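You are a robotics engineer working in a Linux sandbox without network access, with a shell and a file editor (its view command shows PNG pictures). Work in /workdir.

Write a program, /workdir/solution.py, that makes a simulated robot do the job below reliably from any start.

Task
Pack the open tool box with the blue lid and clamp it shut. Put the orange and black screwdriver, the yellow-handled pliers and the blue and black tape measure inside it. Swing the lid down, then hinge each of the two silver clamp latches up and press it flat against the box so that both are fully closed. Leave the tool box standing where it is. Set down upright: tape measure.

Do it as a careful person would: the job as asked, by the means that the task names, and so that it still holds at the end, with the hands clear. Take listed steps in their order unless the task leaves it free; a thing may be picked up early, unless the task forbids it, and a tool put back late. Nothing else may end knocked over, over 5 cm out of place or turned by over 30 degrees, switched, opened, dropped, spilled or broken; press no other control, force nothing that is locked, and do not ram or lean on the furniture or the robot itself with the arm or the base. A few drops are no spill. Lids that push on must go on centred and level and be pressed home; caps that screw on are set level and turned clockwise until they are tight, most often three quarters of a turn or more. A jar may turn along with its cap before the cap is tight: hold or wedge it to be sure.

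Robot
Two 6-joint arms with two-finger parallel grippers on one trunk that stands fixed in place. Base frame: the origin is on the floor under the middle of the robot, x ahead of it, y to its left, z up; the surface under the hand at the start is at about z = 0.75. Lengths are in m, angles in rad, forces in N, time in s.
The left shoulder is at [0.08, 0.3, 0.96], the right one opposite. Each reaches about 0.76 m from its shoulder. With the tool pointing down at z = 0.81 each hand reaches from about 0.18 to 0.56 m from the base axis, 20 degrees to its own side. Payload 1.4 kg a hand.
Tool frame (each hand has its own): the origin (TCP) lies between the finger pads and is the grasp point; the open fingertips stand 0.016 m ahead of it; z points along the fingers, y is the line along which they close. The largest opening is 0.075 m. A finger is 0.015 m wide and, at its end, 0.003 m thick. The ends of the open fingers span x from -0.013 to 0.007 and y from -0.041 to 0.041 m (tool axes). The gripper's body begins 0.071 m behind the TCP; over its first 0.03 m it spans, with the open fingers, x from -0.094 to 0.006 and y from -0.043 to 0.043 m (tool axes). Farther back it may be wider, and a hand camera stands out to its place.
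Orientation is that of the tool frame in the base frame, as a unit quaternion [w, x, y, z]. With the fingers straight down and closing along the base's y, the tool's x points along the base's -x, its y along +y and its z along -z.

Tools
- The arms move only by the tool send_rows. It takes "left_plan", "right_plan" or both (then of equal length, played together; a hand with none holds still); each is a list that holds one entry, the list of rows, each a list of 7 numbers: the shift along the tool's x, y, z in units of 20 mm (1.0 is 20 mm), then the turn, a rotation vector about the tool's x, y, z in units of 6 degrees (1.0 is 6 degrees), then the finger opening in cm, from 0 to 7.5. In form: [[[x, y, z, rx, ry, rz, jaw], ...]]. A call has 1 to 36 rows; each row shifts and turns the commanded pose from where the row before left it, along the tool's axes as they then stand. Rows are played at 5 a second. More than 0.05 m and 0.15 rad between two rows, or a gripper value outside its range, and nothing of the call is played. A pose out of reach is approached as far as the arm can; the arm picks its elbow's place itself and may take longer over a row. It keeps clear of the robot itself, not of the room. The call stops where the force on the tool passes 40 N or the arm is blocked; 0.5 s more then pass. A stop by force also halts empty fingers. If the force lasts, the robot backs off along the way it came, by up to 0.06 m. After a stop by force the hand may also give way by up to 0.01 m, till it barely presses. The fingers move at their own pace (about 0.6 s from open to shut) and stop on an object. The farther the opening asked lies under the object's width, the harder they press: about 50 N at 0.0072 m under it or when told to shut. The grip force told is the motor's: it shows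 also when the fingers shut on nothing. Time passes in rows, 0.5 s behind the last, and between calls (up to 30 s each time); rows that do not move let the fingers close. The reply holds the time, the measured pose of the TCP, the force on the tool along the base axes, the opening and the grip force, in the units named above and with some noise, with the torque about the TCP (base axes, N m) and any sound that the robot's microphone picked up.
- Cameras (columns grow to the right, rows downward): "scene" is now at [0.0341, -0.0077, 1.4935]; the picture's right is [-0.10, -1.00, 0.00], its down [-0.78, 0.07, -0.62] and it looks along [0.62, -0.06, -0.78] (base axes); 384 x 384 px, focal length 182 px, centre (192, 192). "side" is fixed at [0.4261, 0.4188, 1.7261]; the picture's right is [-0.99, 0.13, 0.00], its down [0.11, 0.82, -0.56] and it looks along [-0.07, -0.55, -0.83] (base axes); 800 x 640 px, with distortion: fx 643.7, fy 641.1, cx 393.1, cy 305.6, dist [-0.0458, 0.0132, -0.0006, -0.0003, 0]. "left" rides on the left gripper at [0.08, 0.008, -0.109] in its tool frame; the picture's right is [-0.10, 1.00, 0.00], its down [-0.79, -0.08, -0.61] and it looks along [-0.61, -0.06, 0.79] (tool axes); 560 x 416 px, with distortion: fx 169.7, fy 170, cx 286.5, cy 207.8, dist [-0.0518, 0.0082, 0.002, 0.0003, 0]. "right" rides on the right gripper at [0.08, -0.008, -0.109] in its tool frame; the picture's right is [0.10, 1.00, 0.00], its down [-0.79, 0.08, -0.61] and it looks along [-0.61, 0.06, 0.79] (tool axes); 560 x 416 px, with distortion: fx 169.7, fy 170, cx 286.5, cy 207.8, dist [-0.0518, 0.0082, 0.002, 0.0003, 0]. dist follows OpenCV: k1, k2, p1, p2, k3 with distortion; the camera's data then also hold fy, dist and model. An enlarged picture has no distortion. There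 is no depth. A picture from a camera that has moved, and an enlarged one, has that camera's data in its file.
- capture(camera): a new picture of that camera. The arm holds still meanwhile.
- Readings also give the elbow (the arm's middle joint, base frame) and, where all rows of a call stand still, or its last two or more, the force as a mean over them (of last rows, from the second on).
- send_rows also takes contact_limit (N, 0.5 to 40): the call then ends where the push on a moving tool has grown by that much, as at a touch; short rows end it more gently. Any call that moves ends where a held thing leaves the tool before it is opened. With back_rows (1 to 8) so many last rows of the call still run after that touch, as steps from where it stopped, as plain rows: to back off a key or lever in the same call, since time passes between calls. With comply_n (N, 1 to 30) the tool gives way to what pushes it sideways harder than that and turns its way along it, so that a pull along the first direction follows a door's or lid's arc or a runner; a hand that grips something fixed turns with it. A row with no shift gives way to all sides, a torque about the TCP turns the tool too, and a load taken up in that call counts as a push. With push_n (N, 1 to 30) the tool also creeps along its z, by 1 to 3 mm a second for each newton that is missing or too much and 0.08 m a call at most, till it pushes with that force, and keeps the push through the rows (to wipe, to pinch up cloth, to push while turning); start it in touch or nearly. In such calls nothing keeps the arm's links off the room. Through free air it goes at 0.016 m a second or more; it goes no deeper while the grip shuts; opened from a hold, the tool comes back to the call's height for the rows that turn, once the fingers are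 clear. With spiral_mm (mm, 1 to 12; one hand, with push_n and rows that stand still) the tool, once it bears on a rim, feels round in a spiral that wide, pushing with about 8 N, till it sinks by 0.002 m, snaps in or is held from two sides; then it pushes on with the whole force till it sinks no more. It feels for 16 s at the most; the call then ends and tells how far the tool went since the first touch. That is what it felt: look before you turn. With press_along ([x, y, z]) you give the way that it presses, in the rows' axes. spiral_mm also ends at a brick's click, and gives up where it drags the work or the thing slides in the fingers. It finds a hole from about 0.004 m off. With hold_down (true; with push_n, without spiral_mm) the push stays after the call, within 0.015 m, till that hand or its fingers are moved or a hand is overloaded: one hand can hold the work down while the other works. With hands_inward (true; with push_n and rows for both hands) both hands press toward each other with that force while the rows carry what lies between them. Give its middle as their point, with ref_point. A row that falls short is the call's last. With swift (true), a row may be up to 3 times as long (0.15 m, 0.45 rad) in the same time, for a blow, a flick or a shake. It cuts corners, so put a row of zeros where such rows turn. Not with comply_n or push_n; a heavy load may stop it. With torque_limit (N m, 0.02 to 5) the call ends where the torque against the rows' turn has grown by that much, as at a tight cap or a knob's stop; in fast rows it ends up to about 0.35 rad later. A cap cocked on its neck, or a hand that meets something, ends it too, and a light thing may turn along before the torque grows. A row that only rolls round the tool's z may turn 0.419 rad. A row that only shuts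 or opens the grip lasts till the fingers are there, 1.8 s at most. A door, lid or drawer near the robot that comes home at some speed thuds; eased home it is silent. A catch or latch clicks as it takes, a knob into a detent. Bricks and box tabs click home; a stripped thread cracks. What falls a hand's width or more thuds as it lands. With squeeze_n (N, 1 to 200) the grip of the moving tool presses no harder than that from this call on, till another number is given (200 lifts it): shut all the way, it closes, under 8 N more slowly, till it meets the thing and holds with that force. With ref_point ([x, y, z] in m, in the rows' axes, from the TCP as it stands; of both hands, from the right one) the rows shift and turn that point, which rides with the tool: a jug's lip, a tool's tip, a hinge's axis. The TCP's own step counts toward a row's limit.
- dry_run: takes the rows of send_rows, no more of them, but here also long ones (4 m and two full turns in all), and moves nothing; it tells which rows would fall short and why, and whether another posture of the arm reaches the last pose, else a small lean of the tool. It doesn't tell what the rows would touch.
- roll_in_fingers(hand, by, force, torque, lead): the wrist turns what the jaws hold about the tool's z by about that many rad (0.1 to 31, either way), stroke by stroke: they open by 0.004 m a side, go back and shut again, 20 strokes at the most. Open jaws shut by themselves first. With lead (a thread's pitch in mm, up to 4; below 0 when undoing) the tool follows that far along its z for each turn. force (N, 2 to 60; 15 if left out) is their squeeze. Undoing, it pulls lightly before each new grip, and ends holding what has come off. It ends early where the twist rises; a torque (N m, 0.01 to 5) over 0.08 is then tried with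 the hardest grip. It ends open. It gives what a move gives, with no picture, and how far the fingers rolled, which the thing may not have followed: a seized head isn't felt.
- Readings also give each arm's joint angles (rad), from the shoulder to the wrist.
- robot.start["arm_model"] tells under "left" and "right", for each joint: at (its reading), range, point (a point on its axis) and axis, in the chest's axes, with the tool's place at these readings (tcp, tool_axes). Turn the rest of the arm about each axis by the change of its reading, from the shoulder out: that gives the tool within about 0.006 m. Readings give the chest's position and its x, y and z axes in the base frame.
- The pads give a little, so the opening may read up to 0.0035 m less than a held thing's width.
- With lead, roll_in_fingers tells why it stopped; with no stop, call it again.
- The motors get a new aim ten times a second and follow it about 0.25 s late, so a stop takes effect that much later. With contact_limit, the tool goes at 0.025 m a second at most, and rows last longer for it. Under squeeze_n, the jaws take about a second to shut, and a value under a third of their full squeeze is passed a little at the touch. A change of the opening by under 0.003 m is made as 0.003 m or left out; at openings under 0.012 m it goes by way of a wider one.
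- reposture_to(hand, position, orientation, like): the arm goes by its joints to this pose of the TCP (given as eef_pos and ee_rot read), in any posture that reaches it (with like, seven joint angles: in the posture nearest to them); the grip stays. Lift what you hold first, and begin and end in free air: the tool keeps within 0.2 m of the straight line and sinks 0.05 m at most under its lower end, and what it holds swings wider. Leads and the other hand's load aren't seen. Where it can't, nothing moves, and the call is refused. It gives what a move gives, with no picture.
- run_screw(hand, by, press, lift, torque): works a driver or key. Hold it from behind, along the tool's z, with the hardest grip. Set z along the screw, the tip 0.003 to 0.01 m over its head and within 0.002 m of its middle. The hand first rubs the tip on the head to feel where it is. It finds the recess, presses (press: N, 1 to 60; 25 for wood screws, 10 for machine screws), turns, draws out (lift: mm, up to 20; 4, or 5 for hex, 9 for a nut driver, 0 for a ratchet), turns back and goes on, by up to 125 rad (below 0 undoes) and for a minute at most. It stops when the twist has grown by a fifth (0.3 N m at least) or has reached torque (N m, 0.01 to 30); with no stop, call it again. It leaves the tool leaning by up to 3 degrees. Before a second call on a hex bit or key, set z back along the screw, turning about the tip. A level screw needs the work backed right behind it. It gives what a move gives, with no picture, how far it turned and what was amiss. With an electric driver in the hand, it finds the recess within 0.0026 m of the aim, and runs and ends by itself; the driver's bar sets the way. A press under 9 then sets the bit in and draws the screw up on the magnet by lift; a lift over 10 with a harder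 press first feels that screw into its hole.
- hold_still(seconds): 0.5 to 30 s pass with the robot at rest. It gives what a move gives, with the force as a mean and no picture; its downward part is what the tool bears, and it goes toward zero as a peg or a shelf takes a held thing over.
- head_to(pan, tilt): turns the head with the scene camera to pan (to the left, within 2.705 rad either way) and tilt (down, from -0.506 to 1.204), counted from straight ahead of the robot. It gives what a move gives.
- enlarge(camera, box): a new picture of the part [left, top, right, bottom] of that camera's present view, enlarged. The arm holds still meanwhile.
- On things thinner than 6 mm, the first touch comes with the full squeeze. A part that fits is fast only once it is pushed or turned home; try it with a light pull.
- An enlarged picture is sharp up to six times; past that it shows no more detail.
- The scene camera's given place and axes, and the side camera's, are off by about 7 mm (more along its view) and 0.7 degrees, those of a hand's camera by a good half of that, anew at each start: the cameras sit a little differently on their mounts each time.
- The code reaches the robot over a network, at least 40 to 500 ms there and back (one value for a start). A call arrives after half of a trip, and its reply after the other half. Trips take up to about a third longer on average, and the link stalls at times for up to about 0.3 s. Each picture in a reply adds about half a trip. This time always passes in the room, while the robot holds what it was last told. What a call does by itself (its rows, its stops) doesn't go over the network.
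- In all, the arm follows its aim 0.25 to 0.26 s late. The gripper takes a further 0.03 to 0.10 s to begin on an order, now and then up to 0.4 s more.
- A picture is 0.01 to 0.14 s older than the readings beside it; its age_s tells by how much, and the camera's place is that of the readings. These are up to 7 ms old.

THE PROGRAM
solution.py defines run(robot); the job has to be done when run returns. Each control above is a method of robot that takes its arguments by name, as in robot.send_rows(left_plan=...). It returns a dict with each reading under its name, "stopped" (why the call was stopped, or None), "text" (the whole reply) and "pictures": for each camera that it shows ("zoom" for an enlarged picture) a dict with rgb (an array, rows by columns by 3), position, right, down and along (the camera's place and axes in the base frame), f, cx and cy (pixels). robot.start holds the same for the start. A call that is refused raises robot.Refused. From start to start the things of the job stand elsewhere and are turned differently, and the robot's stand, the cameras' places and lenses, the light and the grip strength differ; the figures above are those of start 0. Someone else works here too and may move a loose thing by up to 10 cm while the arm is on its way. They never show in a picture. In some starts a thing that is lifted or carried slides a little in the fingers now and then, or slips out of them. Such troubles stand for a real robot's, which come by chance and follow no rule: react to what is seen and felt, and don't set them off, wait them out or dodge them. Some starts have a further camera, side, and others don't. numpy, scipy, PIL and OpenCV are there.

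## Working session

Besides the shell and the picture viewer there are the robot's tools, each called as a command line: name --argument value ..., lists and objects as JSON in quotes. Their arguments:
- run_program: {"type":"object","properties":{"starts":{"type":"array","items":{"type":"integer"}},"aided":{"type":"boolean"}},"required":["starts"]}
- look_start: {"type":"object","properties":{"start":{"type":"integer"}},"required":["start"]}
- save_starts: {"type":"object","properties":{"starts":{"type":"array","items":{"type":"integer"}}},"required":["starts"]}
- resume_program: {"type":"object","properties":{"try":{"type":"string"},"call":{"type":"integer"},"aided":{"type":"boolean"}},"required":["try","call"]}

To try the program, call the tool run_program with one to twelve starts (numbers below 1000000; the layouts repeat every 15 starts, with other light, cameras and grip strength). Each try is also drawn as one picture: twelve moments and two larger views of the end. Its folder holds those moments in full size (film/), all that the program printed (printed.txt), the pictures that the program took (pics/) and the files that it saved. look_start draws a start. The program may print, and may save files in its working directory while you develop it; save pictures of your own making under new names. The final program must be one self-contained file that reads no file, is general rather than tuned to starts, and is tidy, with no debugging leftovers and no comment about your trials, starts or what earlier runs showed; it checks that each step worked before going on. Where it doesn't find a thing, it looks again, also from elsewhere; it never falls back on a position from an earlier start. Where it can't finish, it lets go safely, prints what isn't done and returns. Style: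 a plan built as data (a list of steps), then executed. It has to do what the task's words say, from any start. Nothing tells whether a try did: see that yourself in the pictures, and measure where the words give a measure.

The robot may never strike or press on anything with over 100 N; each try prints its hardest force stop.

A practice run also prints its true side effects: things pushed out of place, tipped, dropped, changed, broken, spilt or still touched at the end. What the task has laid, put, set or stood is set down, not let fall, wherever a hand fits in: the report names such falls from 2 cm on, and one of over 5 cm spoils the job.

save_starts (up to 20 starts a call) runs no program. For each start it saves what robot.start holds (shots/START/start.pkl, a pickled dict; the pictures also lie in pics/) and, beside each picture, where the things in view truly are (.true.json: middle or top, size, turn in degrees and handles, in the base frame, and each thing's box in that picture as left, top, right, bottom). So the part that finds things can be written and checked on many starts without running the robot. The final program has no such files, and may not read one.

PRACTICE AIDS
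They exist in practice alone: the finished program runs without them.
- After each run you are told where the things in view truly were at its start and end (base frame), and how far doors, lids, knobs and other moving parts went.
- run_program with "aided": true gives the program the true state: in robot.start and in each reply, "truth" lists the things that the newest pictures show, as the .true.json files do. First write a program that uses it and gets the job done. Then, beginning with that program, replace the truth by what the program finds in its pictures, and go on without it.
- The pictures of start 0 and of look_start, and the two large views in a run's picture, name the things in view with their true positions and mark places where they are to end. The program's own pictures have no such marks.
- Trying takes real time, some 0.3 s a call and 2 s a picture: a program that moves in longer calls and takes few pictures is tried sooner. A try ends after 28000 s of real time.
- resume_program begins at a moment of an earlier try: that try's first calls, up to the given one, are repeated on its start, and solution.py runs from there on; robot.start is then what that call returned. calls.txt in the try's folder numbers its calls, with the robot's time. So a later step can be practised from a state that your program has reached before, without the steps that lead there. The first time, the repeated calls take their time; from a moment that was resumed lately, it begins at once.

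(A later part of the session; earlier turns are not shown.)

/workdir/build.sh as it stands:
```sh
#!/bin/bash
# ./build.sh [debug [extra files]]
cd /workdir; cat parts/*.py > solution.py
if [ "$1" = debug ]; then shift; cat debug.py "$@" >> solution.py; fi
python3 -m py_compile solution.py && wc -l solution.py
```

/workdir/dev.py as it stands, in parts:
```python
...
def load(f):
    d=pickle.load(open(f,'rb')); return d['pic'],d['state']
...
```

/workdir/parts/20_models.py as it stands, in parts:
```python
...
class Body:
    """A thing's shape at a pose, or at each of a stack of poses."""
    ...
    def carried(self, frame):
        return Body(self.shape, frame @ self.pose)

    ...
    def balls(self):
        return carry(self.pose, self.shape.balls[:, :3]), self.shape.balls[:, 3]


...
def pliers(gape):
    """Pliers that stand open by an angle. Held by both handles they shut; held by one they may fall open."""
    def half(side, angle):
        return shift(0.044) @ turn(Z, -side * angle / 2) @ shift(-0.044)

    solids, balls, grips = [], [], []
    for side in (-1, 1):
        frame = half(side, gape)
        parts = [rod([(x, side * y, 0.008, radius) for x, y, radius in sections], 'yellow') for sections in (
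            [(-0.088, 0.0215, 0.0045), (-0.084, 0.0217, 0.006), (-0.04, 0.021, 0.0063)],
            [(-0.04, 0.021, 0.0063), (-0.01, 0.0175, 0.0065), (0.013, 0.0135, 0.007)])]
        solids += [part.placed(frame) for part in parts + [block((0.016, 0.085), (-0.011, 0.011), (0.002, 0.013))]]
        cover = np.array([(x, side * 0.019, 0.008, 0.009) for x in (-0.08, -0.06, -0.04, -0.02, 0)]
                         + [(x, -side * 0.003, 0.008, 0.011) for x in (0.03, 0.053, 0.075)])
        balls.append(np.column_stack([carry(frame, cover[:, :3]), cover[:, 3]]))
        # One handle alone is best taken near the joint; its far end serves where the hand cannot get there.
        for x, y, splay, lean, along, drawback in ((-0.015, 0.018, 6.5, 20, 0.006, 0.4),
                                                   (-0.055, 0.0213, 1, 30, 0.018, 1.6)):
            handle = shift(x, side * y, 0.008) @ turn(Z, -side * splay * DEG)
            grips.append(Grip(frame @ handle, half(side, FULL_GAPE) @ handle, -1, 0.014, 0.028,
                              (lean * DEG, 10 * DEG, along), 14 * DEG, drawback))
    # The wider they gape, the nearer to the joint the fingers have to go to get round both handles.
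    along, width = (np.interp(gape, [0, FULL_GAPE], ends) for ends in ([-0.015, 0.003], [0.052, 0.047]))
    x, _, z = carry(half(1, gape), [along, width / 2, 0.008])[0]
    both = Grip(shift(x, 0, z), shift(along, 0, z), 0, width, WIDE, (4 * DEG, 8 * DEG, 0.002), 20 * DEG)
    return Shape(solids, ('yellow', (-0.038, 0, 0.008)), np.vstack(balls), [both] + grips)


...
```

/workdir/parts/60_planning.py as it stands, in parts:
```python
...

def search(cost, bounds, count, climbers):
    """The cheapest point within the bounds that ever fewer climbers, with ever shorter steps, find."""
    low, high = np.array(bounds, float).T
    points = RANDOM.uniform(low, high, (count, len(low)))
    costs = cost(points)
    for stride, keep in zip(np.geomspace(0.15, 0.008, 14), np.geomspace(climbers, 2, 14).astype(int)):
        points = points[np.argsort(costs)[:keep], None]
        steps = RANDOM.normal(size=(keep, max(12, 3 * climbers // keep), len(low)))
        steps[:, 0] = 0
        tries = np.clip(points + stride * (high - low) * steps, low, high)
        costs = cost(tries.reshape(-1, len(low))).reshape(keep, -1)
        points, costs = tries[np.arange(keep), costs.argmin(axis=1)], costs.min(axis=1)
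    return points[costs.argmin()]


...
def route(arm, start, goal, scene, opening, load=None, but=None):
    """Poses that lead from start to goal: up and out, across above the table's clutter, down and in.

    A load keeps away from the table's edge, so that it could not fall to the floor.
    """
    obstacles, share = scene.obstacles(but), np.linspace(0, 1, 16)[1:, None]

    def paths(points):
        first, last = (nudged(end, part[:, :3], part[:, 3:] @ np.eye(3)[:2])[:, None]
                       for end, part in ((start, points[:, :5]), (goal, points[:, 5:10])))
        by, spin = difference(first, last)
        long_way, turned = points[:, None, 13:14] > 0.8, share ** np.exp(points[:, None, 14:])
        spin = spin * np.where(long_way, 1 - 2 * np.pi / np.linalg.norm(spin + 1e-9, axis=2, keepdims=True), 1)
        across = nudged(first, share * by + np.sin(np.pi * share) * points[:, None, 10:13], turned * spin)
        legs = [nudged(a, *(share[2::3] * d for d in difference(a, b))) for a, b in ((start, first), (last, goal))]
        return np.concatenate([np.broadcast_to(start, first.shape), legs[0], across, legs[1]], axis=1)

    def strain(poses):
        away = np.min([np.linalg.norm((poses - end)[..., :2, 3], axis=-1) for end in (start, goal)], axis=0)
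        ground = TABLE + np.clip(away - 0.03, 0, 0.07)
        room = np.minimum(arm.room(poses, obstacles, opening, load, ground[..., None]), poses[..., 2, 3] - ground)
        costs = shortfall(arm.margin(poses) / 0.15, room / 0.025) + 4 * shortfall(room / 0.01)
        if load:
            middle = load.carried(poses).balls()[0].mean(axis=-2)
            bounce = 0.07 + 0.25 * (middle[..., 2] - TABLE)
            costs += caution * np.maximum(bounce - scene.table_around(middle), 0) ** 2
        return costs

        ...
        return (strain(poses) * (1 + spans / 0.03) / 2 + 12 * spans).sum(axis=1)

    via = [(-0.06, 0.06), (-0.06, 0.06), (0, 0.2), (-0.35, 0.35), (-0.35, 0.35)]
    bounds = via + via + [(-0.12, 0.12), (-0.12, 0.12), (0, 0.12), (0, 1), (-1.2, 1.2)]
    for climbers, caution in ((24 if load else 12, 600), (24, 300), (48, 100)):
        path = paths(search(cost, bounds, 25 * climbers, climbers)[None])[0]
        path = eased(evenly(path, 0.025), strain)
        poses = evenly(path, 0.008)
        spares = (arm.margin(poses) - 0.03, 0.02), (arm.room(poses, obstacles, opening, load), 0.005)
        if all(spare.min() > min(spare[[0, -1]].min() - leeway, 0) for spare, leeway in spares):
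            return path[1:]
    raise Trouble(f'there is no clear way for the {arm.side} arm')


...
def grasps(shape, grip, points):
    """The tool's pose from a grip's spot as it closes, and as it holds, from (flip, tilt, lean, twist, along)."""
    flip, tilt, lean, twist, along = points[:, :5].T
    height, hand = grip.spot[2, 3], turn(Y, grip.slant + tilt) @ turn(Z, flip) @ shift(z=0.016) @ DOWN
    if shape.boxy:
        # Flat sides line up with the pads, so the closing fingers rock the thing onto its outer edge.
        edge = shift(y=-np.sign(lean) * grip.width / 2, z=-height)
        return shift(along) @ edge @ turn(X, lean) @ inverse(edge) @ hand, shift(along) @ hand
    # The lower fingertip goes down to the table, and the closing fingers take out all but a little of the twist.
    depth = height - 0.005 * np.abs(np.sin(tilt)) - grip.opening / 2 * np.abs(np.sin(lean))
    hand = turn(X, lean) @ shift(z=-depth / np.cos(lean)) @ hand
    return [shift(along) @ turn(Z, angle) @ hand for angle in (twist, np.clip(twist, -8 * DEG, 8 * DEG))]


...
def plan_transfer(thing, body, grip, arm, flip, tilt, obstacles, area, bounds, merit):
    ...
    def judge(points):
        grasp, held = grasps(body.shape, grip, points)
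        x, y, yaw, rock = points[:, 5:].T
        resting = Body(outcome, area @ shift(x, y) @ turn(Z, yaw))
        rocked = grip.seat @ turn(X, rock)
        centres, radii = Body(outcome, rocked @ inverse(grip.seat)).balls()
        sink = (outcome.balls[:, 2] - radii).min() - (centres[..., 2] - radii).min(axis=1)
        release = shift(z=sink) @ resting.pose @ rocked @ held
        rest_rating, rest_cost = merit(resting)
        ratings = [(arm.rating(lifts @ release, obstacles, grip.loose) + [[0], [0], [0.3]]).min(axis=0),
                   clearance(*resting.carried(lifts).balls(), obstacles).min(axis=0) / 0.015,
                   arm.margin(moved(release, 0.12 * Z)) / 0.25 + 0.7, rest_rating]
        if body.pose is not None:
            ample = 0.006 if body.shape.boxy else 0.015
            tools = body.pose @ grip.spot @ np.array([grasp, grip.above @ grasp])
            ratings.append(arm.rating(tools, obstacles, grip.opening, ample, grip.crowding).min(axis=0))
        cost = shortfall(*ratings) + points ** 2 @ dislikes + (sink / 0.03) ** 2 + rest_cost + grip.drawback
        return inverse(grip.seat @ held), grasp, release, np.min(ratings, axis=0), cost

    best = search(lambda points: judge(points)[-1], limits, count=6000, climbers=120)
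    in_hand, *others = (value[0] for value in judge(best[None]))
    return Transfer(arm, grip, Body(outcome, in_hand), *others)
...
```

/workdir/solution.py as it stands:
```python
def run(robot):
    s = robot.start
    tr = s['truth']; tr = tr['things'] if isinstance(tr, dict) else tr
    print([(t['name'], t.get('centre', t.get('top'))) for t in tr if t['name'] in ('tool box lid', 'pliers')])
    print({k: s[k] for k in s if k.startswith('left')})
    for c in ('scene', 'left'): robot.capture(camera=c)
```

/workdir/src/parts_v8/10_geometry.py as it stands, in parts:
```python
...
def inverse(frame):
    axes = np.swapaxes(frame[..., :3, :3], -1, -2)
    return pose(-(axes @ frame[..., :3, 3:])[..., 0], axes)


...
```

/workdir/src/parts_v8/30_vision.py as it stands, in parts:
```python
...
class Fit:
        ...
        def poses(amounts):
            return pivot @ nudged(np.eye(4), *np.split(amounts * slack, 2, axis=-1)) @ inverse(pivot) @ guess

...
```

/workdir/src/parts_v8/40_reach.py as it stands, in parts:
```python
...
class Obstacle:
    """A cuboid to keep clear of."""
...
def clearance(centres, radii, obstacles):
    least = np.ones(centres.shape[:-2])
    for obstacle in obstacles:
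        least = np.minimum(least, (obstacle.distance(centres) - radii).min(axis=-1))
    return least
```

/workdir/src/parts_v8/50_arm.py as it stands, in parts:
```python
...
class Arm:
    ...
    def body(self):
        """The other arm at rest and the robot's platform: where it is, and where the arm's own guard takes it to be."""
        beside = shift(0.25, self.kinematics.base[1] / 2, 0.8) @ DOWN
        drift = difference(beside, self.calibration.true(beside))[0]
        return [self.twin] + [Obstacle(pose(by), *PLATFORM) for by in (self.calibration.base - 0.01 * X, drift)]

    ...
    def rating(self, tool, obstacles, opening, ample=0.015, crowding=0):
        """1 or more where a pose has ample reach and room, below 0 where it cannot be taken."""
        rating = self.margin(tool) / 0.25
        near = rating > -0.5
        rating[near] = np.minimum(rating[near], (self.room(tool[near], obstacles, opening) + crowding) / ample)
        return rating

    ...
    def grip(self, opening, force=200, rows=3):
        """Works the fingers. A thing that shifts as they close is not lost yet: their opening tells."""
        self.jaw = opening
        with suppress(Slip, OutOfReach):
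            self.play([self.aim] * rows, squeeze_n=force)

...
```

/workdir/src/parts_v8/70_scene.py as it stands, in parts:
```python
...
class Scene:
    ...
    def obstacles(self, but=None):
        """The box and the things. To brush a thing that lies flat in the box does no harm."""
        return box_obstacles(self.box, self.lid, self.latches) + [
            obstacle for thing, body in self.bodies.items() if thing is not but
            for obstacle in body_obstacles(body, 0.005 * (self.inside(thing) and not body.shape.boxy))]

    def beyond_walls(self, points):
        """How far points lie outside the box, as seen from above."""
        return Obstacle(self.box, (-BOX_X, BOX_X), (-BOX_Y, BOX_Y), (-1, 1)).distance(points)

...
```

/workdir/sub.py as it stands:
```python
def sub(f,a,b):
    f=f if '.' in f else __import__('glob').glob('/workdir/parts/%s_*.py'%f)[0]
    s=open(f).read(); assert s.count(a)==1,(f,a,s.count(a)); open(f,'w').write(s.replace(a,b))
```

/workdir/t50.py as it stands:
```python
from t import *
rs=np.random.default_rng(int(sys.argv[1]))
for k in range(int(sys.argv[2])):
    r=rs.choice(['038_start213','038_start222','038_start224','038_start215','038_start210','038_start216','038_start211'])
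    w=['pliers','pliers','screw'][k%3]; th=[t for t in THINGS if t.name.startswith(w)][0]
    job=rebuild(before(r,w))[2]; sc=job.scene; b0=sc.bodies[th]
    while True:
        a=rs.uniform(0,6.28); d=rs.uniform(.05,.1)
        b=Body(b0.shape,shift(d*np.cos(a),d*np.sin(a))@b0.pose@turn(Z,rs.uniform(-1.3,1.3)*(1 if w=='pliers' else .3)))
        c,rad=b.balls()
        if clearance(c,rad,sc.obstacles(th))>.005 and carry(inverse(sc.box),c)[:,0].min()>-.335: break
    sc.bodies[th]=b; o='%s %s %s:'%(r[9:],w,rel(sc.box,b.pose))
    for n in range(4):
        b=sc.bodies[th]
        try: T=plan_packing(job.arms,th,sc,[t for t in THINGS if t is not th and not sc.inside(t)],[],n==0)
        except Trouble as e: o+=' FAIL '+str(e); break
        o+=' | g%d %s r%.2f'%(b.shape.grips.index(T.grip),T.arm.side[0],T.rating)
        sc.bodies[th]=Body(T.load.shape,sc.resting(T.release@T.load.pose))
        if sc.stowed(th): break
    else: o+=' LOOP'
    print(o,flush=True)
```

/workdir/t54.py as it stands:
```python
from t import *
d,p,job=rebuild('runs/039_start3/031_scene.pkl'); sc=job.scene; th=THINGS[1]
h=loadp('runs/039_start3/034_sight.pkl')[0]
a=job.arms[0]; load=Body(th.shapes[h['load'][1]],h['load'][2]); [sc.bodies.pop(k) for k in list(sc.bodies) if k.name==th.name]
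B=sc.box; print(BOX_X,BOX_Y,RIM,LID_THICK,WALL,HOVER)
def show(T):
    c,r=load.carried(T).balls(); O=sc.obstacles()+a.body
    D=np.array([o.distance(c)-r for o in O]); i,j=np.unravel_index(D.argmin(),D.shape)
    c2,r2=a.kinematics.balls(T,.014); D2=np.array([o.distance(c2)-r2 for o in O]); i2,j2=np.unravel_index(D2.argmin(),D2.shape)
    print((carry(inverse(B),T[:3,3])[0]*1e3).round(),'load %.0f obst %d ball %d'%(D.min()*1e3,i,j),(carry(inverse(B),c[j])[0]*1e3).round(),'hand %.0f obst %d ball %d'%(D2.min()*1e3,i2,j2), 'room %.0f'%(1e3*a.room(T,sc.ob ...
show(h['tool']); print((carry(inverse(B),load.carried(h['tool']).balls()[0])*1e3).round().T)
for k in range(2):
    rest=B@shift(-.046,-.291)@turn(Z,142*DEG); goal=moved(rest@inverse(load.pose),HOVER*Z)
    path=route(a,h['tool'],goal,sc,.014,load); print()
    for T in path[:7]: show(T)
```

```bash
cd /workdir; export OMP_NUM_THREADS=1 OPENBLAS_NUM_THREADS=1; cp -r parts src/parts_v9; cat parts/70_scene.py
```

```text
# ---------------------------------------------------------------------------------------------
# The scene
# ---------------------------------------------------------------------------------------------

CELL = 0.005


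def within_reach(points):
    return np.linalg.norm(points[..., :2], axis=-1) < 1.1


class Scene:
    """Where the tool box and the things are. The head's camera, levelled on the box, sets the frame."""

    def __init__(self, robot):
        self.robot = robot
        self.box, self.lid, self.latches = None, LID_OPEN, {-1: LATCH_OPEN, 1: LATCH_OPEN}
        self.bodies, self.chart = {}, None
        self.whole, self.picture, self.window, self.camera_error = None, None, None, np.eye(4)

    def solids(self):
        return tool_box(self.lid, self.latches)

    def box_screens(self):
        return [solid.placed(self.box) for solid in [block(*wall) for wall in WALLS] + self.solids()[1:]]

    def thing_screens(self):
        return [solid for body in self.bodies.values() for solid in body.solids()]

    def obstacles(self, but=None):
        """The box and the things. To brush a thing that lies flat in the box does no harm."""
        return box_obstacles(self.box, self.lid, self.latches) + [
            obstacle for thing, body in self.bodies.items() if thing is not but
            for obstacle in body_obstacles(body, 0.005 * (self.inside(thing) and not body.shape.boxy))]

    def beyond_walls(self, points):
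        """How far points lie outside the box, as seen from above."""
        return Obstacle(self.box, (-BOX_X, BOX_X), (-BOX_Y, BOX_Y), (-1, 1)).distance(points)

    def inside(self, thing):
        return thing in self.bodies and self.beyond_walls(self.bodies[thing].pose[:3, 3]) < 0

    def stowed(self, thing):
        return self.inside(thing) and not self.bodies[thing].shape.fallen

    def resting(self, place):
        """The pose that a thing comes to rest in, on the table or the box's floor, from a pose just above."""
        ground = TABLE + WALL * (self.beyond_walls(place[:3, 3]) < 0)
        return shift(*place[:2, 3], ground) @ turn(Z, heading(place))

    def chart_table(self):
        """Maps how far each point is from where the table ends or something unknown shows on it."""
        grid = np.moveaxis(np.mgrid[0:1.2:CELL, -0.8:0.8:CELL, TABLE:1], 0, -1)[:, :, 0]
        picture, pixels = self.picture, self.picture.pixels(grid)
        hidden = ~in_sight(picture.eye, grid.reshape(-1, 3), self.box_screens() + self.thing_screens())
        shaded = cv2.dilate(hidden.reshape(grid.shape[:2]).astype(np.uint8), np.ones((7, 7))) > 0
        pale = (picture.read(picture.maps['pale'], pixels) > 0.5) & picture.shows(pixels)
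        table = pale | shaded | (self.beyond_walls(grid) < 0.08)
        self.chart = CELL * cv2.distanceTransform(table.astype(np.uint8), cv2.DIST_L2, 5)

    def table_around(self, points):
        return Picture.read(self.chart, (points[..., 1::-1] + [0.8, 0]) / CELL)

    def close_up(self, window):
        window = np.clip(window, 0, self.whole.size).astype(int).ravel().tolist()
        picture = Picture(self.robot.enlarge(camera='scene', box=window)['pictures']['zoom'])
        picture.camera = self.camera_error @ picture.camera
        return picture

    def search_box(self, picture, screens):
        mark = ('blue', carry(lid_frame(self.lid), [0, -BOX_Y, LID_THICK / 2])[0])
        return best_of(search_picture(picture, self.solids(), mark, TABLE, within_reach, screens), least=4.5)

    def find_box(self, screens):
        """Looks about for the open box, then sets the window on it and levels the camera."""
        pan, tilt = self.robot.start['head pan, tilt']
        for more_pan, more_tilt in ((0, 0), (0.5, -0.1), (-0.5, -0.1)):
            self.robot.head_to(pan=pan + more_pan, tilt=tilt + more_tilt)
            self.whole = Picture(self.robot.capture(camera='scene')['pictures']['scene'])
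            if fit := self.search_box(self.whole, screens):
                break
        else:
            raise Trouble('the tool box is nowhere to be seen')
        self.box = fit.pose
        around = self.whole.pixels(carry(self.box @ turn(Z, np.arange(12) * 30 * DEG), [0.45, 0, 0])[:, 0])
        self.window = [around.min(axis=0), around.max(axis=0)]
        self.look(screens)
        slack = [0.01, 0.01, 0.03] + [0.015] * 3
        seen = Fit(self.picture, self.solids(), self.box, slack, screens, self.picture.camera)
        self.camera_error = self.box @ inverse(seen.pose)

    def look(self, screens):
        """Takes a picture, and finds the box in it with the angles of its lid and, once that is shut, its latches."""
        def fit_box(guess):
            fits = {Fit(self.picture, tool_box(lid, self.latches), guess, ON_TABLE, screens, reach=0.03): lid
                    for lid in np.linspace(0, LID_OPEN, 8)}
            return max(fits.items(), key=credit)

        def credit(fit_and_lid):
            return fit_and_lid[0].support + 0.1 * (fit_and_lid[1] == self.lid)

        self.picture = self.close_up(self.window)
        fit, lid = fit_box(self.box)
        if fit.support < 0.6 and (elsewhere := self.search_box(self.picture, screens)):
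            # A shut box looks much the same from behind, but it cannot have turned round.
            half_turn = turn(Z, np.pi * (dot(elsewhere.pose[:3, 0], self.box[:3, 0]) < 0))
            fit, lid = max((fit, lid), fit_box(elsewhere.pose @ half_turn), key=credit)
        if fit.support < 0.3:
            raise Trouble('the tool box does not show clearly')
        self.lid = lid
        box = Fit(self.picture, self.solids(), fit.pose, ON_TABLE, screens, reach=0.01).pose
        self.bodies |= {thing: body.carried(box @ inverse(self.box))
                        for thing, body in self.bodies.items() if self.inside(thing)}
        self.box = box
        if lid == 0:
            self.latches = {side: self.latch_angle(side) for side in self.latches}

    def latch_angle(self, side):
        picture = self.close_up(self.whole.pixels(carry(self.box, [side * LATCH_X, -0.12, 0.11])) + [[-32], [32]])
        angle = max(np.linspace(0, LATCH_OPEN, 37),
                    key=lambda angle: contrast(picture, LATCH_IN_DETAIL, self.box @ latch_frame(side, angle)))
        return LATCH_OPEN if angle > 80 * DEG else angle

    def follow(self, thing, picture, screens):
        """Finds a thing anew, close to where it is believed to be. Tells whether it is there or out of sight.

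        Its height is left a little free, since the hand that looks may hang lower than it reads.
        """
        body = self.bodies[thing]
        guesses = moved(self.resting(body.pose), 0.012 * np.array([0 * X, X, -X, Y, -Y]))
        slack, screens = np.add(ON_TABLE, [0, 0, 0.004, 0, 0, 0]), self.box_screens() + screens
        fits = {best_fit(picture, shape.solids, guesses, slack, screens, reach=0.012): shape
                for shape in thing.shapes if shape.fallen == body.shape.fallen}
        fit = best_of(fits)
        if fit.support > 0.5:
            self.bodies[thing] = Body(fits[fit], fit.pose)
        return fit.support > 0.5 or not fit.count

    def find(self, thing, picture, screens):
        """Searches a picture for a thing in the box or around it. Tells whether it is there."""
        grounds = ((TABLE + WALL, lambda points: self.beyond_walls(points) < 0),
                   (TABLE, lambda points: np.abs(self.beyond_walls(points) - 0.16) < 0.17))
        screens = self.box_screens() + screens
        fits = {fit: shape for shape in thing.shapes for ground, allowed in grounds
                for fit in search_picture(picture, shape.solids, shape.mark, ground, allowed, screens)}
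        expected = self.bodies.pop(thing, None)
        if not best_of(fits, least=2.5):
            return False
        near = {Fit(picture, shape.solids, expected.pose, ON_TABLE, screens): shape
                for shape in thing.shapes if expected and shape.fallen == expected.shape.fallen}
        fits |= near
        # A fallen shape has more outline to match by chance, so it needs more merit to be believed.
        fit = max(fits, key=lambda fit: fit.merit * (1.1 if fit in near else 1) * (0.67 if fits[fit].fallen else 1))
        self.bodies[thing] = Body(fits[fit], fit.pose)
        return True
```

```bash
cd /workdir; export OMP_NUM_THREADS=1 OPENBLAS_NUM_THREADS=1; python3 - <<'E'
from sub import sub
sub('60','''    obstacles, share = scene.obstacles(but), np.linspace(0, 1, 16)[1:, None]

''','''    obstacles, share = scene.obstacles(but), np.linspace(0, 1, 16)[1:, None]
    bulk = Obstacle(scene.box, (-BOX_X, BOX_X), (-BOX_Y, BOX_Y), (-RIM, RIM))

    def room_at(poses, ground=TABLE):
        """While the hand is beside the box, the box counts as solid for its load."""
        room = arm.room(poses, obstacles, opening, load, ground)
        if load:
            beside = scene.beyond_walls(poses[..., :3, 3]) > 0
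            room = np.where(beside, np.minimum(room, clearance(*load.carried(poses).balls(), [bulk])), room)
        return room

''')
sub('60','''np.minimum(arm.room(poses, obstacles, opening, load, ground[..., None]), poses[..., 2, 3] - ground)''','''np.minimum(room_at(poses, ground[..., None]), poses[..., 2, 3] - ground)''')
sub('60','''(arm.room(poses, obstacles, opening, load), 0.005)''','''(room_at(poses), 0.005)''')
sub('60','''            ratings.append(arm.rating(tools, obstacles, grip.opening, ample, grip.crowding).min(axis=0))
''','''            ratings.append(arm.rating(tools, obstacles, grip.opening, ample, grip.crowding).min(axis=0))
            # The closing fingers may turn a thing only where it has room for that.
            turned = Body(body.shape, tools[0] @ inverse(grip.spot @ held))
            ratings.append(np.maximum(clearance(*turned.balls(), obstacles) / 0.007,
                                      1.4 - (np.abs(points[:, 3]) - SLIGHT_TWIST) / (3 * DEG)))
''')
sub('60','''np.clip(twist, -8 * DEG, 8 * DEG))]''','''np.clip(twist, -SLIGHT_TWIST, SLIGHT_TWIST))]''')
sub('60','''def search(cost, bounds''','''SLIGHT_TWIST = 8 * DEG


def search(cost, bounds''')
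sub('20','''    solids, balls, grips = [], [], []
''','''    solids, balls, grips = [], [(-0.07, 0, 0.008, 0.009)], []
''')
E
grep -n "HOVER" parts/[012]*.py; ./build.sh debug; python3 t54.py 2>&1 | cut -c1-200
```

```text
parts/20_models.py:8:WIDE, HOVER = 0.075, 0.04
parts/20_models.py:64:        return shift(HOVER * np.tan(self.slant), 0, HOVER)
1849 solution.py
0.2 0.1 0.123 0.054 0.004 0.04
[-250.  140.   54.] load -4 obst 2 ball 11 [-205.   79.   43.] hand 26 obst 4 ball 17 room -4
[[-172. -174. -193. -212. -231. -250. -271. -293. -314. -165. -185. -205. -224. -244. -271. -294. -316.]
 [ 119.  164.  158.  152.  146.  139.  109.  102.   95.   74.   76.   79.   81.   84.  109.  112.  115.]
 [  42.   42.   42.   42.   43.   43.   44.   44.   44.   42.   42.   43.   43.   43.   44.   44.   44.]]

[-247.  178.   55.] load 12 obst 1 ball 9 [-155.  121.   44.] hand 29 obst 4 ball 42 room 12
[-244.  195.   70.] load 32 obst 1 ball 11 [-190.  141.   59.] hand 30 obst 4 ball 42 room 30
[-247.  205.   81.] load 36 obst 4 ball 11 [-196.  150.   65.] hand 31 obst 4 ball 42 room 31
[-259.  209.   90.] load 31 obst 4 ball 10 [-189.  153.   70.] hand 39 obst 4 ball 42 room 31
[-280.  213.   98.] load 27 obst 4 ball 9 [-191.  154.   74.] hand 59 obst 4 ball 42 room 27
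[-298.  203.  103.] load 30 obst 4 ball 9 [-215.  139.   77.] hand 76 obst 4 ball 17 room 30
[-319.  179.  110.] load 31 obst 1 ball 9 [-238.  112.   84.] hand 96 obst 4 ball 17 room 31

[-298.  146.   57.] load 12 obst 2 ball 9 [-221.   71.   44.] hand 70 obst 4 ball 17 room 12
[-312.  168.   73.] load 26 obst 2 ball 9 [-235.   93.   60.] hand 86 obst 4 ball 17 room 26
[-325.  172.   89.] load 37 obst 1 ball 9 [-246.   99.   80.] hand 100 obst 4 ball 17 room 37
[-336.  148.   98.] load 35 obst 10 ball 9 [-256.   76.   87.] hand 110 obst 4 ball 17 room 35
[-334.  112.  106.] load 23 obst 10 ball 9 [-255.   37.   99.] hand 102 obst 10 ball 0 room 23
[-317.   87.  117.] load 29 obst 10 ball 9 [-239.   13.  106.] hand 79 obst 10 ball 0 room 29
[-306.   74.  132.] load 19 obst 2 ball 9 [-228.   -0.  114.] hand 75 obst 10 ball 0 room 19
```

```bash
cd /workdir; export OMP_NUM_THREADS=1 OPENBLAS_NUM_THREADS=1; (timeout 500 python3 t50.py 11 9 > o1.txt 2>&1 &  timeout 500 python3 t50.py 12 9 > o2.txt 2>&1; wait); cat o1.txt o2.txt | cut -c1-160; cat fault4.py; ./build.sh debug fault4.py
```

```text
213 pliers [-243  287    0] y-153: | g0 l r0.83
213 pliers [-232  289    0] y-71: | g1 l r0.83 | g0 r r0.77
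211 screw [-286 -214    0] y-102: | g0 r r1.16
224 pliers [-238  284    0] y-64: | g1 l r0.99 | g0 r r0.81
215 pliers [-157  167    0] y-17: | g4 l r1.11 | g0 r r1.08
215 screw [-148 -194    0] y-108: | g0 r r1.19
216 pliers [-275  279    0] y-132: | g0 l r1.05
215 pliers [-197  245    0] y-112: | g1 l r1.10 | g0 r r1.05
216 screw [-246 -102    0] y-76: | g0 r r0.68
210 pliers [-176  221    0] y-136: | g1 l r1.21 | g0 r r1.18
222 pliers [-226  292    0] y-36: | g1 l r0.72 | g0 r r0.66
216 screw [-259 -198    0] y-102: | g0 l r0.38
213 pliers [-301  174    0] y-94: | g0 l r0.79
216 pliers [-275  235    0] y-64: | g0 l r0.85
211 screw [-159 -193    0] y-79: | g0 r r1.35
210 pliers [-234  284    0] y-160: | g0 l r0.67
222 pliers [-180  222    0] y-75: | g2 l r0.73 | g0 r r0.71
213 screw [-286 -132    0] y-79: | g0 r r1.15


# ======================= fault injection (development only) =======================
def _run(robot):
    rs = np.random.default_rng(int(abs(robot.start['left_ee_rot'][0] + robot.start['right_eef_pos'][0]) * 1e5))
    job = Job(robot); plan = build_plan(job); carry_out(plan[:3], job); sc = job.scene; th = THINGS[1]; body = sc.bodies[th]
    targets = [(-149, 210, -40), (-165, 187, -18), (-155, 258, -56), (-200, 158, -165), (-180, 162, -144), (-180, 172, -128)]
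    for k in rs.permutation(6):
        u, v, y = targets[k]; u, v = u / 1e3, v / 1e3
        merit = lambda resting: (np.full(len(resting.pose), 1.4), 20 * wrap(heading(inverse(sc.box) @ resting.pose) - y * DEG) ** 2)
        ts = sorted((plan_transfer(th, body, body.shape.grips[g], job.arms[0], f, (-1, 1), sc.obstacles(th), sc.box, [(u - .004, u + .004), (v - .004, v + .004)], merit) for g in (2, 4) for f in (0, np.pi)), key=lambda t: t.cost)
        if T := first_workable([t for t in ts if t.rating > .1][:2], th, sc): break
    else: return print('no way')
    _D.update(T=T, thing=th); _log('TARGET', targets[k], T.rating, T.grasp[:3, 2], _rel(T.release @ T.load.pose))
    try: job.pick(th, T); job.put(th, T, T.release)
    except Trouble as e: print('fault:', e)
    job.placed.clear(); job.stand_back(); _log('TOPPLED', _state()); was = _state()
    steps = [s for s in build_plan(job) if 'pliers' in s.title]
    for s in steps: s.attempts = min(s.attempts, 5)
    carry_out(steps, job)
    print('RESULT', was.split('|')[0], was.split('|')[-2], '->', _state().split('|')[0], _state().split('|')[-2], [(s.attempts, s.done()) for s in steps])
1870 solution.py
```

run_program --starts '[3,12,14]' --aided true

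```text
start 3: the program ran to its end; ended at 468 s after 175 calls; force stops 0; side effects: none; picture: runs/041_start3/film.png
truly, at the start (base frame, m): cross screwdriver middle [0.318, -0.035, 0.765], turned -135.0 degrees; tool box top [0.622, -0.057, 0.754], turned -45.0 degrees; pliers middle [0.595, 0.252, 0.758], turned -135.0 degrees; tape measure middle [0.459, 0.107, 0.783], turned -135.0 degrees; tool box lid middle [0.742, 0.063, 0.965], turned to 105.0 degrees (shut 0.0, open 105.0); left tool box latch middle [0.448, -0.073, 0.832], turned to 90.0 degrees (shut 0.0, open 90.0); right tool box latch middle [0.606, -0.231, 0.832], turned to 90.0 degrees (shut 0.0, open 90.0); test lamp switch middle [0.499, -0.444, 0.779], turned to 7.0 degrees (shut -7.0, open 7.0); violet test lamp middle [0.531, -0.44, 0.792], turned 97.0 degrees; tracker power switch middle [0.421, -0.562, 0.8], turned to -7.0 degrees (shut -7.0, open 7.0); violet test lamp cord middle [0.251, -0.509, 0.756]; log key middle [0.385, -0.598, 0.798], slid to -0.0 (shut 0.0, open 0.005); tool box middle [0.619, -0.06, 0.811], turned -45.0 degrees; blue marker box middle [0.633, -0.661, 0.784], turned -147.0 degrees
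truly, at the end (base frame, m): cross screwdriver middle [0.318, -0.035, 0.765], turned -135.0 degrees; tool box top [0.623, -0.058, 0.754], turned -45.0 degrees; pliers middle [0.629, -0.062, 0.762], turned -29.0 degrees; tape measure middle [0.459, 0.107, 0.783], turned -135.0 degrees; tool box lid middle [0.743, 0.062, 0.965], turned to 105.0 degrees (shut 0.0, open 105.0); left tool box latch middle [0.448, -0.073, 0.832], turned to 90.0 degrees (shut 0.0, open 90.0); right tool box latch middle [0.606, -0.232, 0.832], turned to 90.0 degrees (shut 0.0, open 90.0); test lamp switch middle [0.499, -0.444, 0.779], turned to 7.0 degrees (shut -7.0, open 7.0); tracker power switch middle [0.421, -0.562, 0.8], turned to -7.0 degrees (shut -7.0, open 7.0); violet test lamp cord middle [0.251, -0.509, 0.756]; violet test lamp middle [0.531, -0.44, 0.792], turned 97.0 degrees; log key middle [0.385, -0.598, 0.798], slid to -0.0 (shut 0.0, open 0.005); calibration key middle [0.35, -0.633, 0.798], slid to -0.0 (shut 0.0, open 0.005); record key middle [0.315, -0.668, 0.798], slid to -0.0 (shut 0.0, open 0.005); violet test lamp plug middle [0.056, -0.636, 0.825], turned 135.0 degrees; marker tracker cord middle [0.195, -0.697, 0.762]
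truly, parts that move: tool box lid turns from 0 (shut) to 105 (open) degrees: 105 at the start, 105 to 105 on the way, 105 at the end; left tool box latch turns from 0 (shut) to 90 (open) degrees: 90 at the start, 90 to 90 on the way, 90 at the end; right tool box latch turns from 0 (shut) to 90 (open) degrees: 90 at the start, 90 to 90 on the way, 90 at the end; test lamp switch turns from -7 (shut) to 7 (open) degrees: 7 at the start, 7 to 7 on the way, 7 at the end; tracker power switch turns from -7 (shut) to 7 (open) degrees: -7 at the start, -7 to -7 on the way, -7 at the end; log key slides from 0 (shut) to 5 (open) mm: -0 at the start, -0 to -0 on the way, -0 at the end; calibration key slides from 0 (shut) to 5 (open) mm: -0 at the start, -0 to -0 on the way, -0 at the end; record key slides from 0 (shut) to 5 (open) mm: -0 at the start, -0 to -0 on the way, -0 at the end
While trying to put the pliers in the box: the hand does not find the pliers in the place expected.
While trying to put the pliers in the box: there is no way to move the pliers.
RESULT box [ 0.622 -0.056] -45   plie [-189  180    8] y-133 t1  -> box [ 0.622 -0.058] -45   plie [ 8  2 12] y16 t1  [(1, True), (4, True)]

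start 12: the program ran to its end; ended at 404 s after 167 calls; force stops 0; side effects: none; picture: runs/041_start12/film.png
truly, at the start (base frame, m): cross screwdriver middle [0.318, -0.035, 0.765], turned -135.0 degrees; tool box top [0.622, -0.057, 0.754], turned -45.0 degrees; pliers middle [0.595, 0.252, 0.758], turned -135.0 degrees; tape measure middle [0.459, 0.107, 0.783], turned -135.0 degrees; tool box lid middle [0.742, 0.063, 0.965], turned to 105.0 degrees (shut 0.0, open 105.0); left tool box latch middle [0.448, -0.073, 0.832], turned to 90.0 degrees (shut 0.0, open 90.0); right tool box latch middle [0.606, -0.231, 0.832], turned to 90.0 degrees (shut 0.0, open 90.0); test lamp switch middle [0.499, -0.444, 0.779], turned to 7.0 degrees (shut -7.0, open 7.0); violet test lamp middle [0.531, -0.44, 0.792], turned 97.0 degrees; tracker power switch middle [0.421, -0.562, 0.8], turned to -7.0 degrees (shut -7.0, open 7.0); violet test lamp cord middle [0.251, -0.509, 0.756]; log key middle [0.385, -0.598, 0.798], slid to -0.0 (shut 0.0, open 0.005); tool box middle [0.619, -0.06, 0.811], turned -45.0 degrees; record key middle [0.315, -0.668, 0.798], slid to -0.0 (shut 0.0, open 0.005); blue marker box middle [0.633, -0.661, 0.784], turned -147.0 degrees
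truly, at the end (base frame, m): cross screwdriver middle [0.318, -0.035, 0.765], turned -135.0 degrees; tool box top [0.622, -0.057, 0.754], turned -45.0 degrees; pliers middle [0.637, -0.055, 0.762], turned 140.0 degrees; tape measure middle [0.459, 0.107, 0.783], turned -135.0 degrees; tool box lid middle [0.742, 0.063, 0.965], turned to 105.0 degrees (shut 0.0, open 105.0); left tool box latch middle [0.448, -0.073, 0.832], turned to 90.0 degrees (shut 0.0, open 90.0); right tool box latch middle [0.606, -0.231, 0.832], turned to 90.0 degrees (shut 0.0, open 90.0); test lamp switch middle [0.499, -0.444, 0.779], turned to 7.0 degrees (shut -7.0, open 7.0); tracker power switch middle [0.421, -0.562, 0.8], turned to -7.0 degrees (shut -7.0, open 7.0); violet test lamp cord middle [0.251, -0.509, 0.756]; violet test lamp middle [0.531, -0.44, 0.792], turned 97.0 degrees; log key middle [0.385, -0.598, 0.798], slid to -0.0 (shut 0.0, open 0.005); calibration key middle [0.35, -0.633, 0.798], slid to -0.0 (shut 0.0, open 0.005); record key middle [0.315, -0.668, 0.798], slid to -0.0 (shut 0.0, open 0.005); violet test lamp plug middle [0.056, -0.636, 0.825], turned 135.0 degrees; marker tracker cord middle [0.195, -0.697, 0.762]
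truly, parts that move: tool box lid turns from 0 (shut) to 105 (open) degrees: 105 at the start, 105 to 105 on the way, 105 at the end; left tool box latch turns from 0 (shut) to 90 (open) degrees: 90 at the start, 90 to 90 on the way, 90 at the end; right tool box latch turns from 0 (shut) to 90 (open) degrees: 90 at the start, 90 to 90 on the way, 90 at the end; test lamp switch turns from -7 (shut) to 7 (open) degrees: 7 at the start, 7 to 7 on the way, 7 at the end; tracker power switch turns from -7 (shut) to 7 (open) degrees: -7 at the start, -7 to -7 on the way, -7 at the end; log key slides from 0 (shut) to 5 (open) mm: -0 at the start, -0 to -0 on the way, -0 at the end; record key slides from 0 (shut) to 5 (open) mm: -0 at the start, -0 to -0 on the way, -0 at the end; calibration key slides from 0 (shut) to 5 (open) mm: -0 at the start, -0 to -0 on the way, -0 at the end
While trying to put the pliers in the box: the hand does not find the pliers in the place expected.
RESULT box [ 0.622 -0.056] -45   plie [-190  180    8] y-135 t1  -> box [ 0.622 -0.056] -45   plie [10 11 12] y-175 t1  [(2, True), (4, True)]

start 14: the program ran to its end; ended at 630 s after 236 calls; force stops 0; side effects: none; picture: runs/041_start14/film.png
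truly, at the start (base frame, m): cross screwdriver middle [0.318, -0.035, 0.765], turned -135.0 degrees; tool box top [0.622, -0.057, 0.754], turned -45.0 degrees; pliers middle [0.595, 0.252, 0.758], turned -135.0 degrees; tape measure middle [0.459, 0.107, 0.783], turned -135.0 degrees; tool box lid middle [0.742, 0.063, 0.965], turned to 105.0 degrees (shut 0.0, open 105.0); left tool box latch middle [0.448, -0.073, 0.832], turned to 90.0 degrees (shut 0.0, open 90.0); right tool box latch middle [0.606, -0.231, 0.832], turned to 90.0 degrees (shut 0.0, open 90.0); test lamp switch middle [0.499, -0.444, 0.779], turned to 7.0 degrees (shut -7.0, open 7.0); violet test lamp middle [0.531, -0.44, 0.792], turned 97.0 degrees; tracker power switch middle [0.421, -0.562, 0.8], turned to -7.0 degrees (shut -7.0, open 7.0); violet test lamp cord middle [0.251, -0.509, 0.756]; log key middle [0.385, -0.598, 0.798], slid to -0.0 (shut 0.0, open 0.005); tool box middle [0.619, -0.06, 0.811], turned -45.0 degrees; calibration key middle [0.35, -0.633, 0.798], slid to -0.0 (shut 0.0, open 0.005); record key middle [0.315, -0.668, 0.798], slid to -0.0 (shut 0.0, open 0.005); blue marker box middle [0.633, -0.661, 0.784], turned -147.0 degrees
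truly, at the end (base frame, m): cross screwdriver middle [0.318, -0.035, 0.765], turned -135.0 degrees; tool box top [0.622, -0.057, 0.754], turned -45.0 degrees; pliers middle [0.639, -0.052, 0.762], turned 131.0 degrees; tape measure middle [0.459, 0.107, 0.783], turned -135.0 degrees; tool box lid middle [0.742, 0.063, 0.965], turned to 105.0 degrees (shut 0.0, open 105.0); left tool box latch middle [0.448, -0.073, 0.832], turned to 90.0 degrees (shut 0.0, open 90.0); right tool box latch middle [0.606, -0.231, 0.832], turned to 90.0 degrees (shut 0.0, open 90.0); test lamp switch middle [0.499, -0.444, 0.779], turned to 7.0 degrees (shut -7.0, open 7.0); tracker power switch middle [0.421, -0.562, 0.8], turned to -7.0 degrees (shut -7.0, open 7.0); violet test lamp cord middle [0.251, -0.509, 0.756]; log key middle [0.385, -0.598, 0.798], slid to -0.0 (shut 0.0, open 0.005); violet test lamp middle [0.531, -0.44, 0.792], turned 97.0 degrees; calibration key middle [0.35, -0.633, 0.798], slid to -0.0 (shut 0.0, open 0.005); record key middle [0.315, -0.668, 0.798], slid to -0.0 (shut 0.0, open 0.005); violet test lamp plug middle [0.056, -0.636, 0.825], turned 135.0 degrees; marker tracker cord middle [0.195, -0.697, 0.762]
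truly, parts that move: tool box lid turns from 0 (shut) to 105 (open) degrees: 105 at the start, 105 to 105 on the way, 105 at the end; left tool box latch turns from 0 (shut) to 90 (open) degrees: 90 at the start, 90 to 90 on the way, 90 at the end; right tool box latch turns from 0 (shut) to 90 (open) degrees: 90 at the start, 90 to 90 on the way, 90 at the end; test lamp switch turns from -7 (shut) to 7 (open) degrees: 7 at the start, 7 to 7 on the way, 7 at the end; tracker power switch turns from -7 (shut) to 7 (open) degrees: -7 at the start, -7 to -7 on the way, -7 at the end; log key slides from 0 (shut) to 5 (open) mm: -0 at the start, -0 to -0 on the way, -0 at the end; calibration key slides from 0 (shut) to 5 (open) mm: -0 at the start, -0 to -0 on the way, -0 at the end; record key slides from 0 (shut) to 5 (open) mm: -0 at the start, -0 to -0 on the way, -0 at the end
While trying to put the pliers in the box: the left hand lost what it held.
While trying to put the pliers in the box: the hand does not find the pliers in the place expected.
While trying to put the pliers in the box: there is no clear way for the left arm.
RESULT box [ 0.622 -0.056] -45   plie [-174  242    8] y-59 t1  -> box [ 0.622 -0.056] -45   plie [ 9 15 12] y176 t1  [(0, True), (4, True)]
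```

```bash
cd /workdir; for s in 14 3; do sed -n '/TOPPLED/,$p' runs/041_start$s/log.txt | grep -E "TOPPLED|PLAN|>>|find pliers|INHAND|follow|TRUE" | cut -c1-170; echo; done
```

```text
[86 226s] TOPPLED box [ 0.622 -0.056] -45 | 105.0 | 90.0 | 90.0 | cros [-230 -200   15] y-90 t0 | plie [-174  242    8] y-59 t1 | tape [-231    0   33] y-90 t1
[86 226s] PLAN pliers grip 1 left rating 0.70 z [ 0.52  0.38 -0.77] y [-0.16  0.93  0.34] rest [-112 -273    0] y-40
[88 263s]   follow True sup 0.95 n 87 0 [-167  244    0] y-60
[92 268s]   follow True sup 0.93 n 86 0 [-167  244    0] y-60
[105 286s] 030_sight.pkl left sup 0.96 n 49 err [ 1.2  0.3 -0.7] [ 0.1 -0.   0.1] INHAND off [ -2. -17.  -3.] tilt 1 vs 0 yaw -98 vs -115
>> While trying to put the pliers in the box: the left hand lost what it held.
      TRUE box [ 0.622 -0.056] -45 | 105.0 | 90.0 | 90.0 | cros [-230 -200   15] y-90 t0 | plie [-228  227    8] y-62 t1 | tape [-231    0   33] y-90 t1
[111 301s]   find pliers True sup 0.95 n 80 (0, '[-218  227    0] y-61')
[111 301s] PLAN pliers grip 1 left rating 0.94 z [ 0.26  0.34 -0.9 ] y [ 0.03 -0.94 -0.34] rest [-102 -320    3] y-109
[113 337s]   follow False sup 0.32 n 90 0 [-203  216    0] y-26
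>> While trying to put the pliers in the box: the hand does not find the pliers in the place expected.
      TRUE box [ 0.622 -0.056] -45 | 105.0 | 90.0 | 90.0 | cros [-230 -200   15] y-90 t0 | plie [-127  227    8] y-28 t1 | tape [-231    0   33] y-90 t1
[116 346s]   find pliers True sup 0.98 n 44 (0, '[-122  231    0] y-28')
[116 346s] PLAN pliers grip 4 left rating 1.03 z [ 0.67  0.34 -0.66] y [0.01 0.88 0.47] rest [  26 -317    2] y-13
[118 382s]   follow True sup 0.92 n 61 0 [-123  236    1] y-27
[122 388s]   follow True sup 0.94 n 62 0 [-120  235   -1] y-27
[138 410s] 036_sight.pkl left sup 0.64 n 14 err [ 1.   1.5 -0.6] [-0.1  0.1  0. ] INHAND off [-5.  2. -4.] tilt 2 vs 1 yaw -73 vs -59
[139 410s] 037_sight.pkl left sup 0.64 n 14 err [ 1.   1.7 -0.8] [-0.1  0.1  0. ] INHAND off [-4.  1. -5.] tilt 3 vs 1 yaw -72 vs -59
[141 421s] 038_sight.pkl left sup 0.54 n 28 err [1.  1.5 0.3] [-0.   0.1  0.1] INHAND off [-4. -6. -7.] tilt 5 vs 3 yaw -60 vs -59
[146 427s] 039_sight.pkl left sup 0.48 n 21 err [0. 0. 0.] [0. 0. 0.] INHAND off [ -3. -17. -12.] tilt 6 vs 1 yaw -46 vs -59
>> While trying to put the pliers in the box: there is no clear way for the left arm.
      TRUE box [ 0.622 -0.056] -45 | 105.0 | 90.0 | 90.0 | cros [-230 -200   15] y-90 t0 | plie [-127  212    8] y-6 t1 | tape [-231    0   33] y-90 t1
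[161 451s]   find pliers True sup 0.87 n 54 (5, '[-122  226    0] y-17')
[161 451s] PLAN pliers grip 1 left rating 0.49 z [ 0.73 -0.16 -0.67] y [-0.1   0.94 -0.33] rest [ -17 -284    4] y-6
[163 487s]   follow True sup 1.00 n 71 4 [-129  224    3] y-17
[166 492s]   follow True sup 0.84 n 80 4 [-126  223    4] y-17
[182 514s] 043_sight.pkl left sup 0.65 n 57 err [-0.3  0.4 -2.3] [ 0.1 -0.   0.1] INHAND off [  2. -15.  -2.] tilt 3 vs 0 yaw -47 vs -65
[185 530s] 044_sight.pkl left sup 0.54 n 52 err [-0.5 -0.8 -0.6] [ 0.  0. -0.] INHAND off [  3. -12.  -5.] tilt 5 vs 2 yaw -34 vs -51
[188 533s] 045_sight.pkl left sup 0.74 n 31 err [ 0.2  0.3 -0.9] [ 0.  -0.1  0. ] INHAND off [  3. -11.  -5.] tilt 8 vs 5 yaw -33 vs -50
      TRUE box [ 0.622 -0.056] -45 | 105.0 | 90.0 | 90.0 | cros [-230 -200   15] y-90 t0 | plie [ -11 -290    8] y13 t1 | tape [-231    0   33] y-90 t1
[199 554s]   find pliers True sup 0.98 n 96 (6, '[ -15 -273    0] y1')
[199 554s] PLAN pliers grip 0 right rating 0.95 z [-0.31 -0.02 -0.95] y [-0.09  1.    0.01] rest [4 1 9] y173
[201 569s]   follow True sup 0.94 n 113 5 [  -9 -278    9] y1
[205 574s]   follow True sup 0.90 n 108 6 [ -15 -276   -2] y1
[218 593s] 049_sight.pkl right sup 0.71 n 42 err [ 0.6  1.  -1.3] [-0.2 -0.2  0.2] INHAND off [-1. -5. -2.] tilt 2 vs 1 yaw -41 vs -44
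[220 602s] 050_sight.pkl right sup 0.81 n 80 err [ 0.6  1.3 -1.9] [ 0.   0.  -0.1] INHAND off [-2. -7. -1.] tilt 21 vs 21 yaw 129 vs 126
[225 608s] 051_sight.pkl right sup 0.65 n 80 err [ 0.4  0.3 -2.8] [-0.2 -0.1 -0. ] INHAND off [-3. -9. -1.] tilt 20 vs 20 yaw 131 vs 128
      TRUE box [ 0.622 -0.056] -45 | 105.0 | 90.0 | 90.0 | cros [-230 -200   15] y-90 t0 | plie [ 9 15 12] y176 t1 | tape [-231    0   33] y-90 t1
[236 629s]   find pliers True sup 0.98 n 83 (0, '[ 6 10  4] y175')
>> RESULT box [ 0.622 -0.056] -45   plie [-174  242    8] y-59 t1  -> box [ 0.622 -0.056] -45   plie [ 9 15 12] y176 t1  [(0, True), (4, True)]

[83 204s] TOPPLED box [ 0.622 -0.056] -45 | 105.0 | 90.0 | 90.0 | cros [-230 -200   15] y-90 t0 | plie [-189  180    8] y-133 t1 | tape [-231    0   33] y-90 t1
[83 204s] PLAN pliers grip 2 left rating 0.97 z [-0.62  0.34 -0.71] y [ 0.01 -0.9  -0.44] rest [-133 -307    4] y147
[85 238s]   follow False sup 0.14 n 64 1 [-175  184    0] y-158
>> While trying to put the pliers in the box: the hand does not find the pliers in the place expected.
      TRUE box [ 0.622 -0.056] -45 | 105.0 | 90.0 | 90.0 | cros [-230 -200   15] y-90 t0 | plie [-112  229    8] y-179 t1 | tape [-231    0   33] y-90 t1
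[88 246s]   find pliers False None False
[90 254s]   find pliers True sup 0.92 n 62 (6, '[-117  212    0] y168')
>> While trying to put the pliers in the box: there is no way to move the pliers.
      TRUE box [ 0.622 -0.056] -45 | 105.0 | 90.0 | 90.0 | cros [-230 -200   15] y-90 t0 | plie [-112  229    8] y-179 t1 | tape [-231    0   33] y-90 t1
[93 262s]   find pliers False None False
[95 301s]   find pliers True sup 0.94 n 50 (6, '[-120  209    0] y169')
[97 309s] PLAN pliers grip 1 left rating 0.03 z [-0.72  0.01 -0.7 ] y [ 0.16 -0.97 -0.18] rest [ -62 -301    3] y120
[99 344s]   follow True sup 0.78 n 55 6 [-116  213    1] y168
[105 350s]   follow True sup 0.88 n 56 6 [-117  212    1] y169
[117 365s] 035_sight.pkl left sup 0.52 n 46 err [-1.2 -1.3 -3.9] [ 0.2  0.  -0.1] INHAND off [  2. -17.  -1.] tilt 2 vs 1 yaw 136 vs 125
[120 376s] 036_sight.pkl left sup 0.61 n 44 err [ 0.   1.8 -2.6] [-0.  -0.   0.5] INHAND off [ -2. -21.  -5.] tilt 13 vs 9 yaw 88 vs 76
[125 381s] 037_sight.pkl left sup 0.32 n 31 err [0. 0. 0.] [0. 0. 0.] INHAND off [ -3. -18.  -8.] tilt 8 vs 4 yaw 86 vs 74
      TRUE box [ 0.622 -0.058] -45 | 105.0 | 90.0 | 90.0 | cros [-230 -201   15] y-90 t0 | plie [ -41 -294    8] y130 t1 | tape [-232   -1   33] y-90 t1
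[138 401s]   find pliers True sup 0.99 n 101 (6, '[ -57 -303    0] y116')
[138 401s] PLAN pliers grip 0 right rating 1.01 z [ 0.69  0.03 -0.72] y [-0.03  1.    0.02] rest [5 6 7] y10
[140 417s]   follow True sup 0.98 n 86 5 [ -55 -307    4] y118
[145 423s]   follow True sup 0.94 n 90 5 [ -57 -306    3] y118
[160 441s] 041_sight.pkl right sup 0.86 n 93 err [-0.8 -2.1 -2.2] [-0.2  0.  -0. ] INHAND off [ 4. -9. -2.] tilt 1 vs 1 yaw 78 vs 72
[162 448s] 042_sight.pkl right sup 0.76 n 59 err [ 1.3  1.3 -0.2] [-0.  -0.4 -0.1] INHAND off [ 3. -7. -2.] tilt 15 vs 15 yaw -28 vs -34
[164 450s] 043_sight.pkl right sup 0.00 n 0 err [0. 0. 0.] [0. 0. 0.] INHAND off [ 4. -5. -3.] tilt 13 vs 12 yaw -28 vs -34
      TRUE box [ 0.622 -0.058] -45 | 105.0 | 90.0 | 90.0 | cros [-230 -201   15] y-90 t0 | plie [ 8  2 12] y16 t1 | tape [-232   -1   33] y-90 t1
[175 467s]   find pliers True sup 0.99 n 85 (0, '[10 10  4] y16')
>> RESULT box [ 0.622 -0.056] -45   plie [-189  180    8] y-133 t1  -> box [ 0.622 -0.058] -45   plie [ 8  2 12] y16 t1  [(1, True), (4, True)]
```

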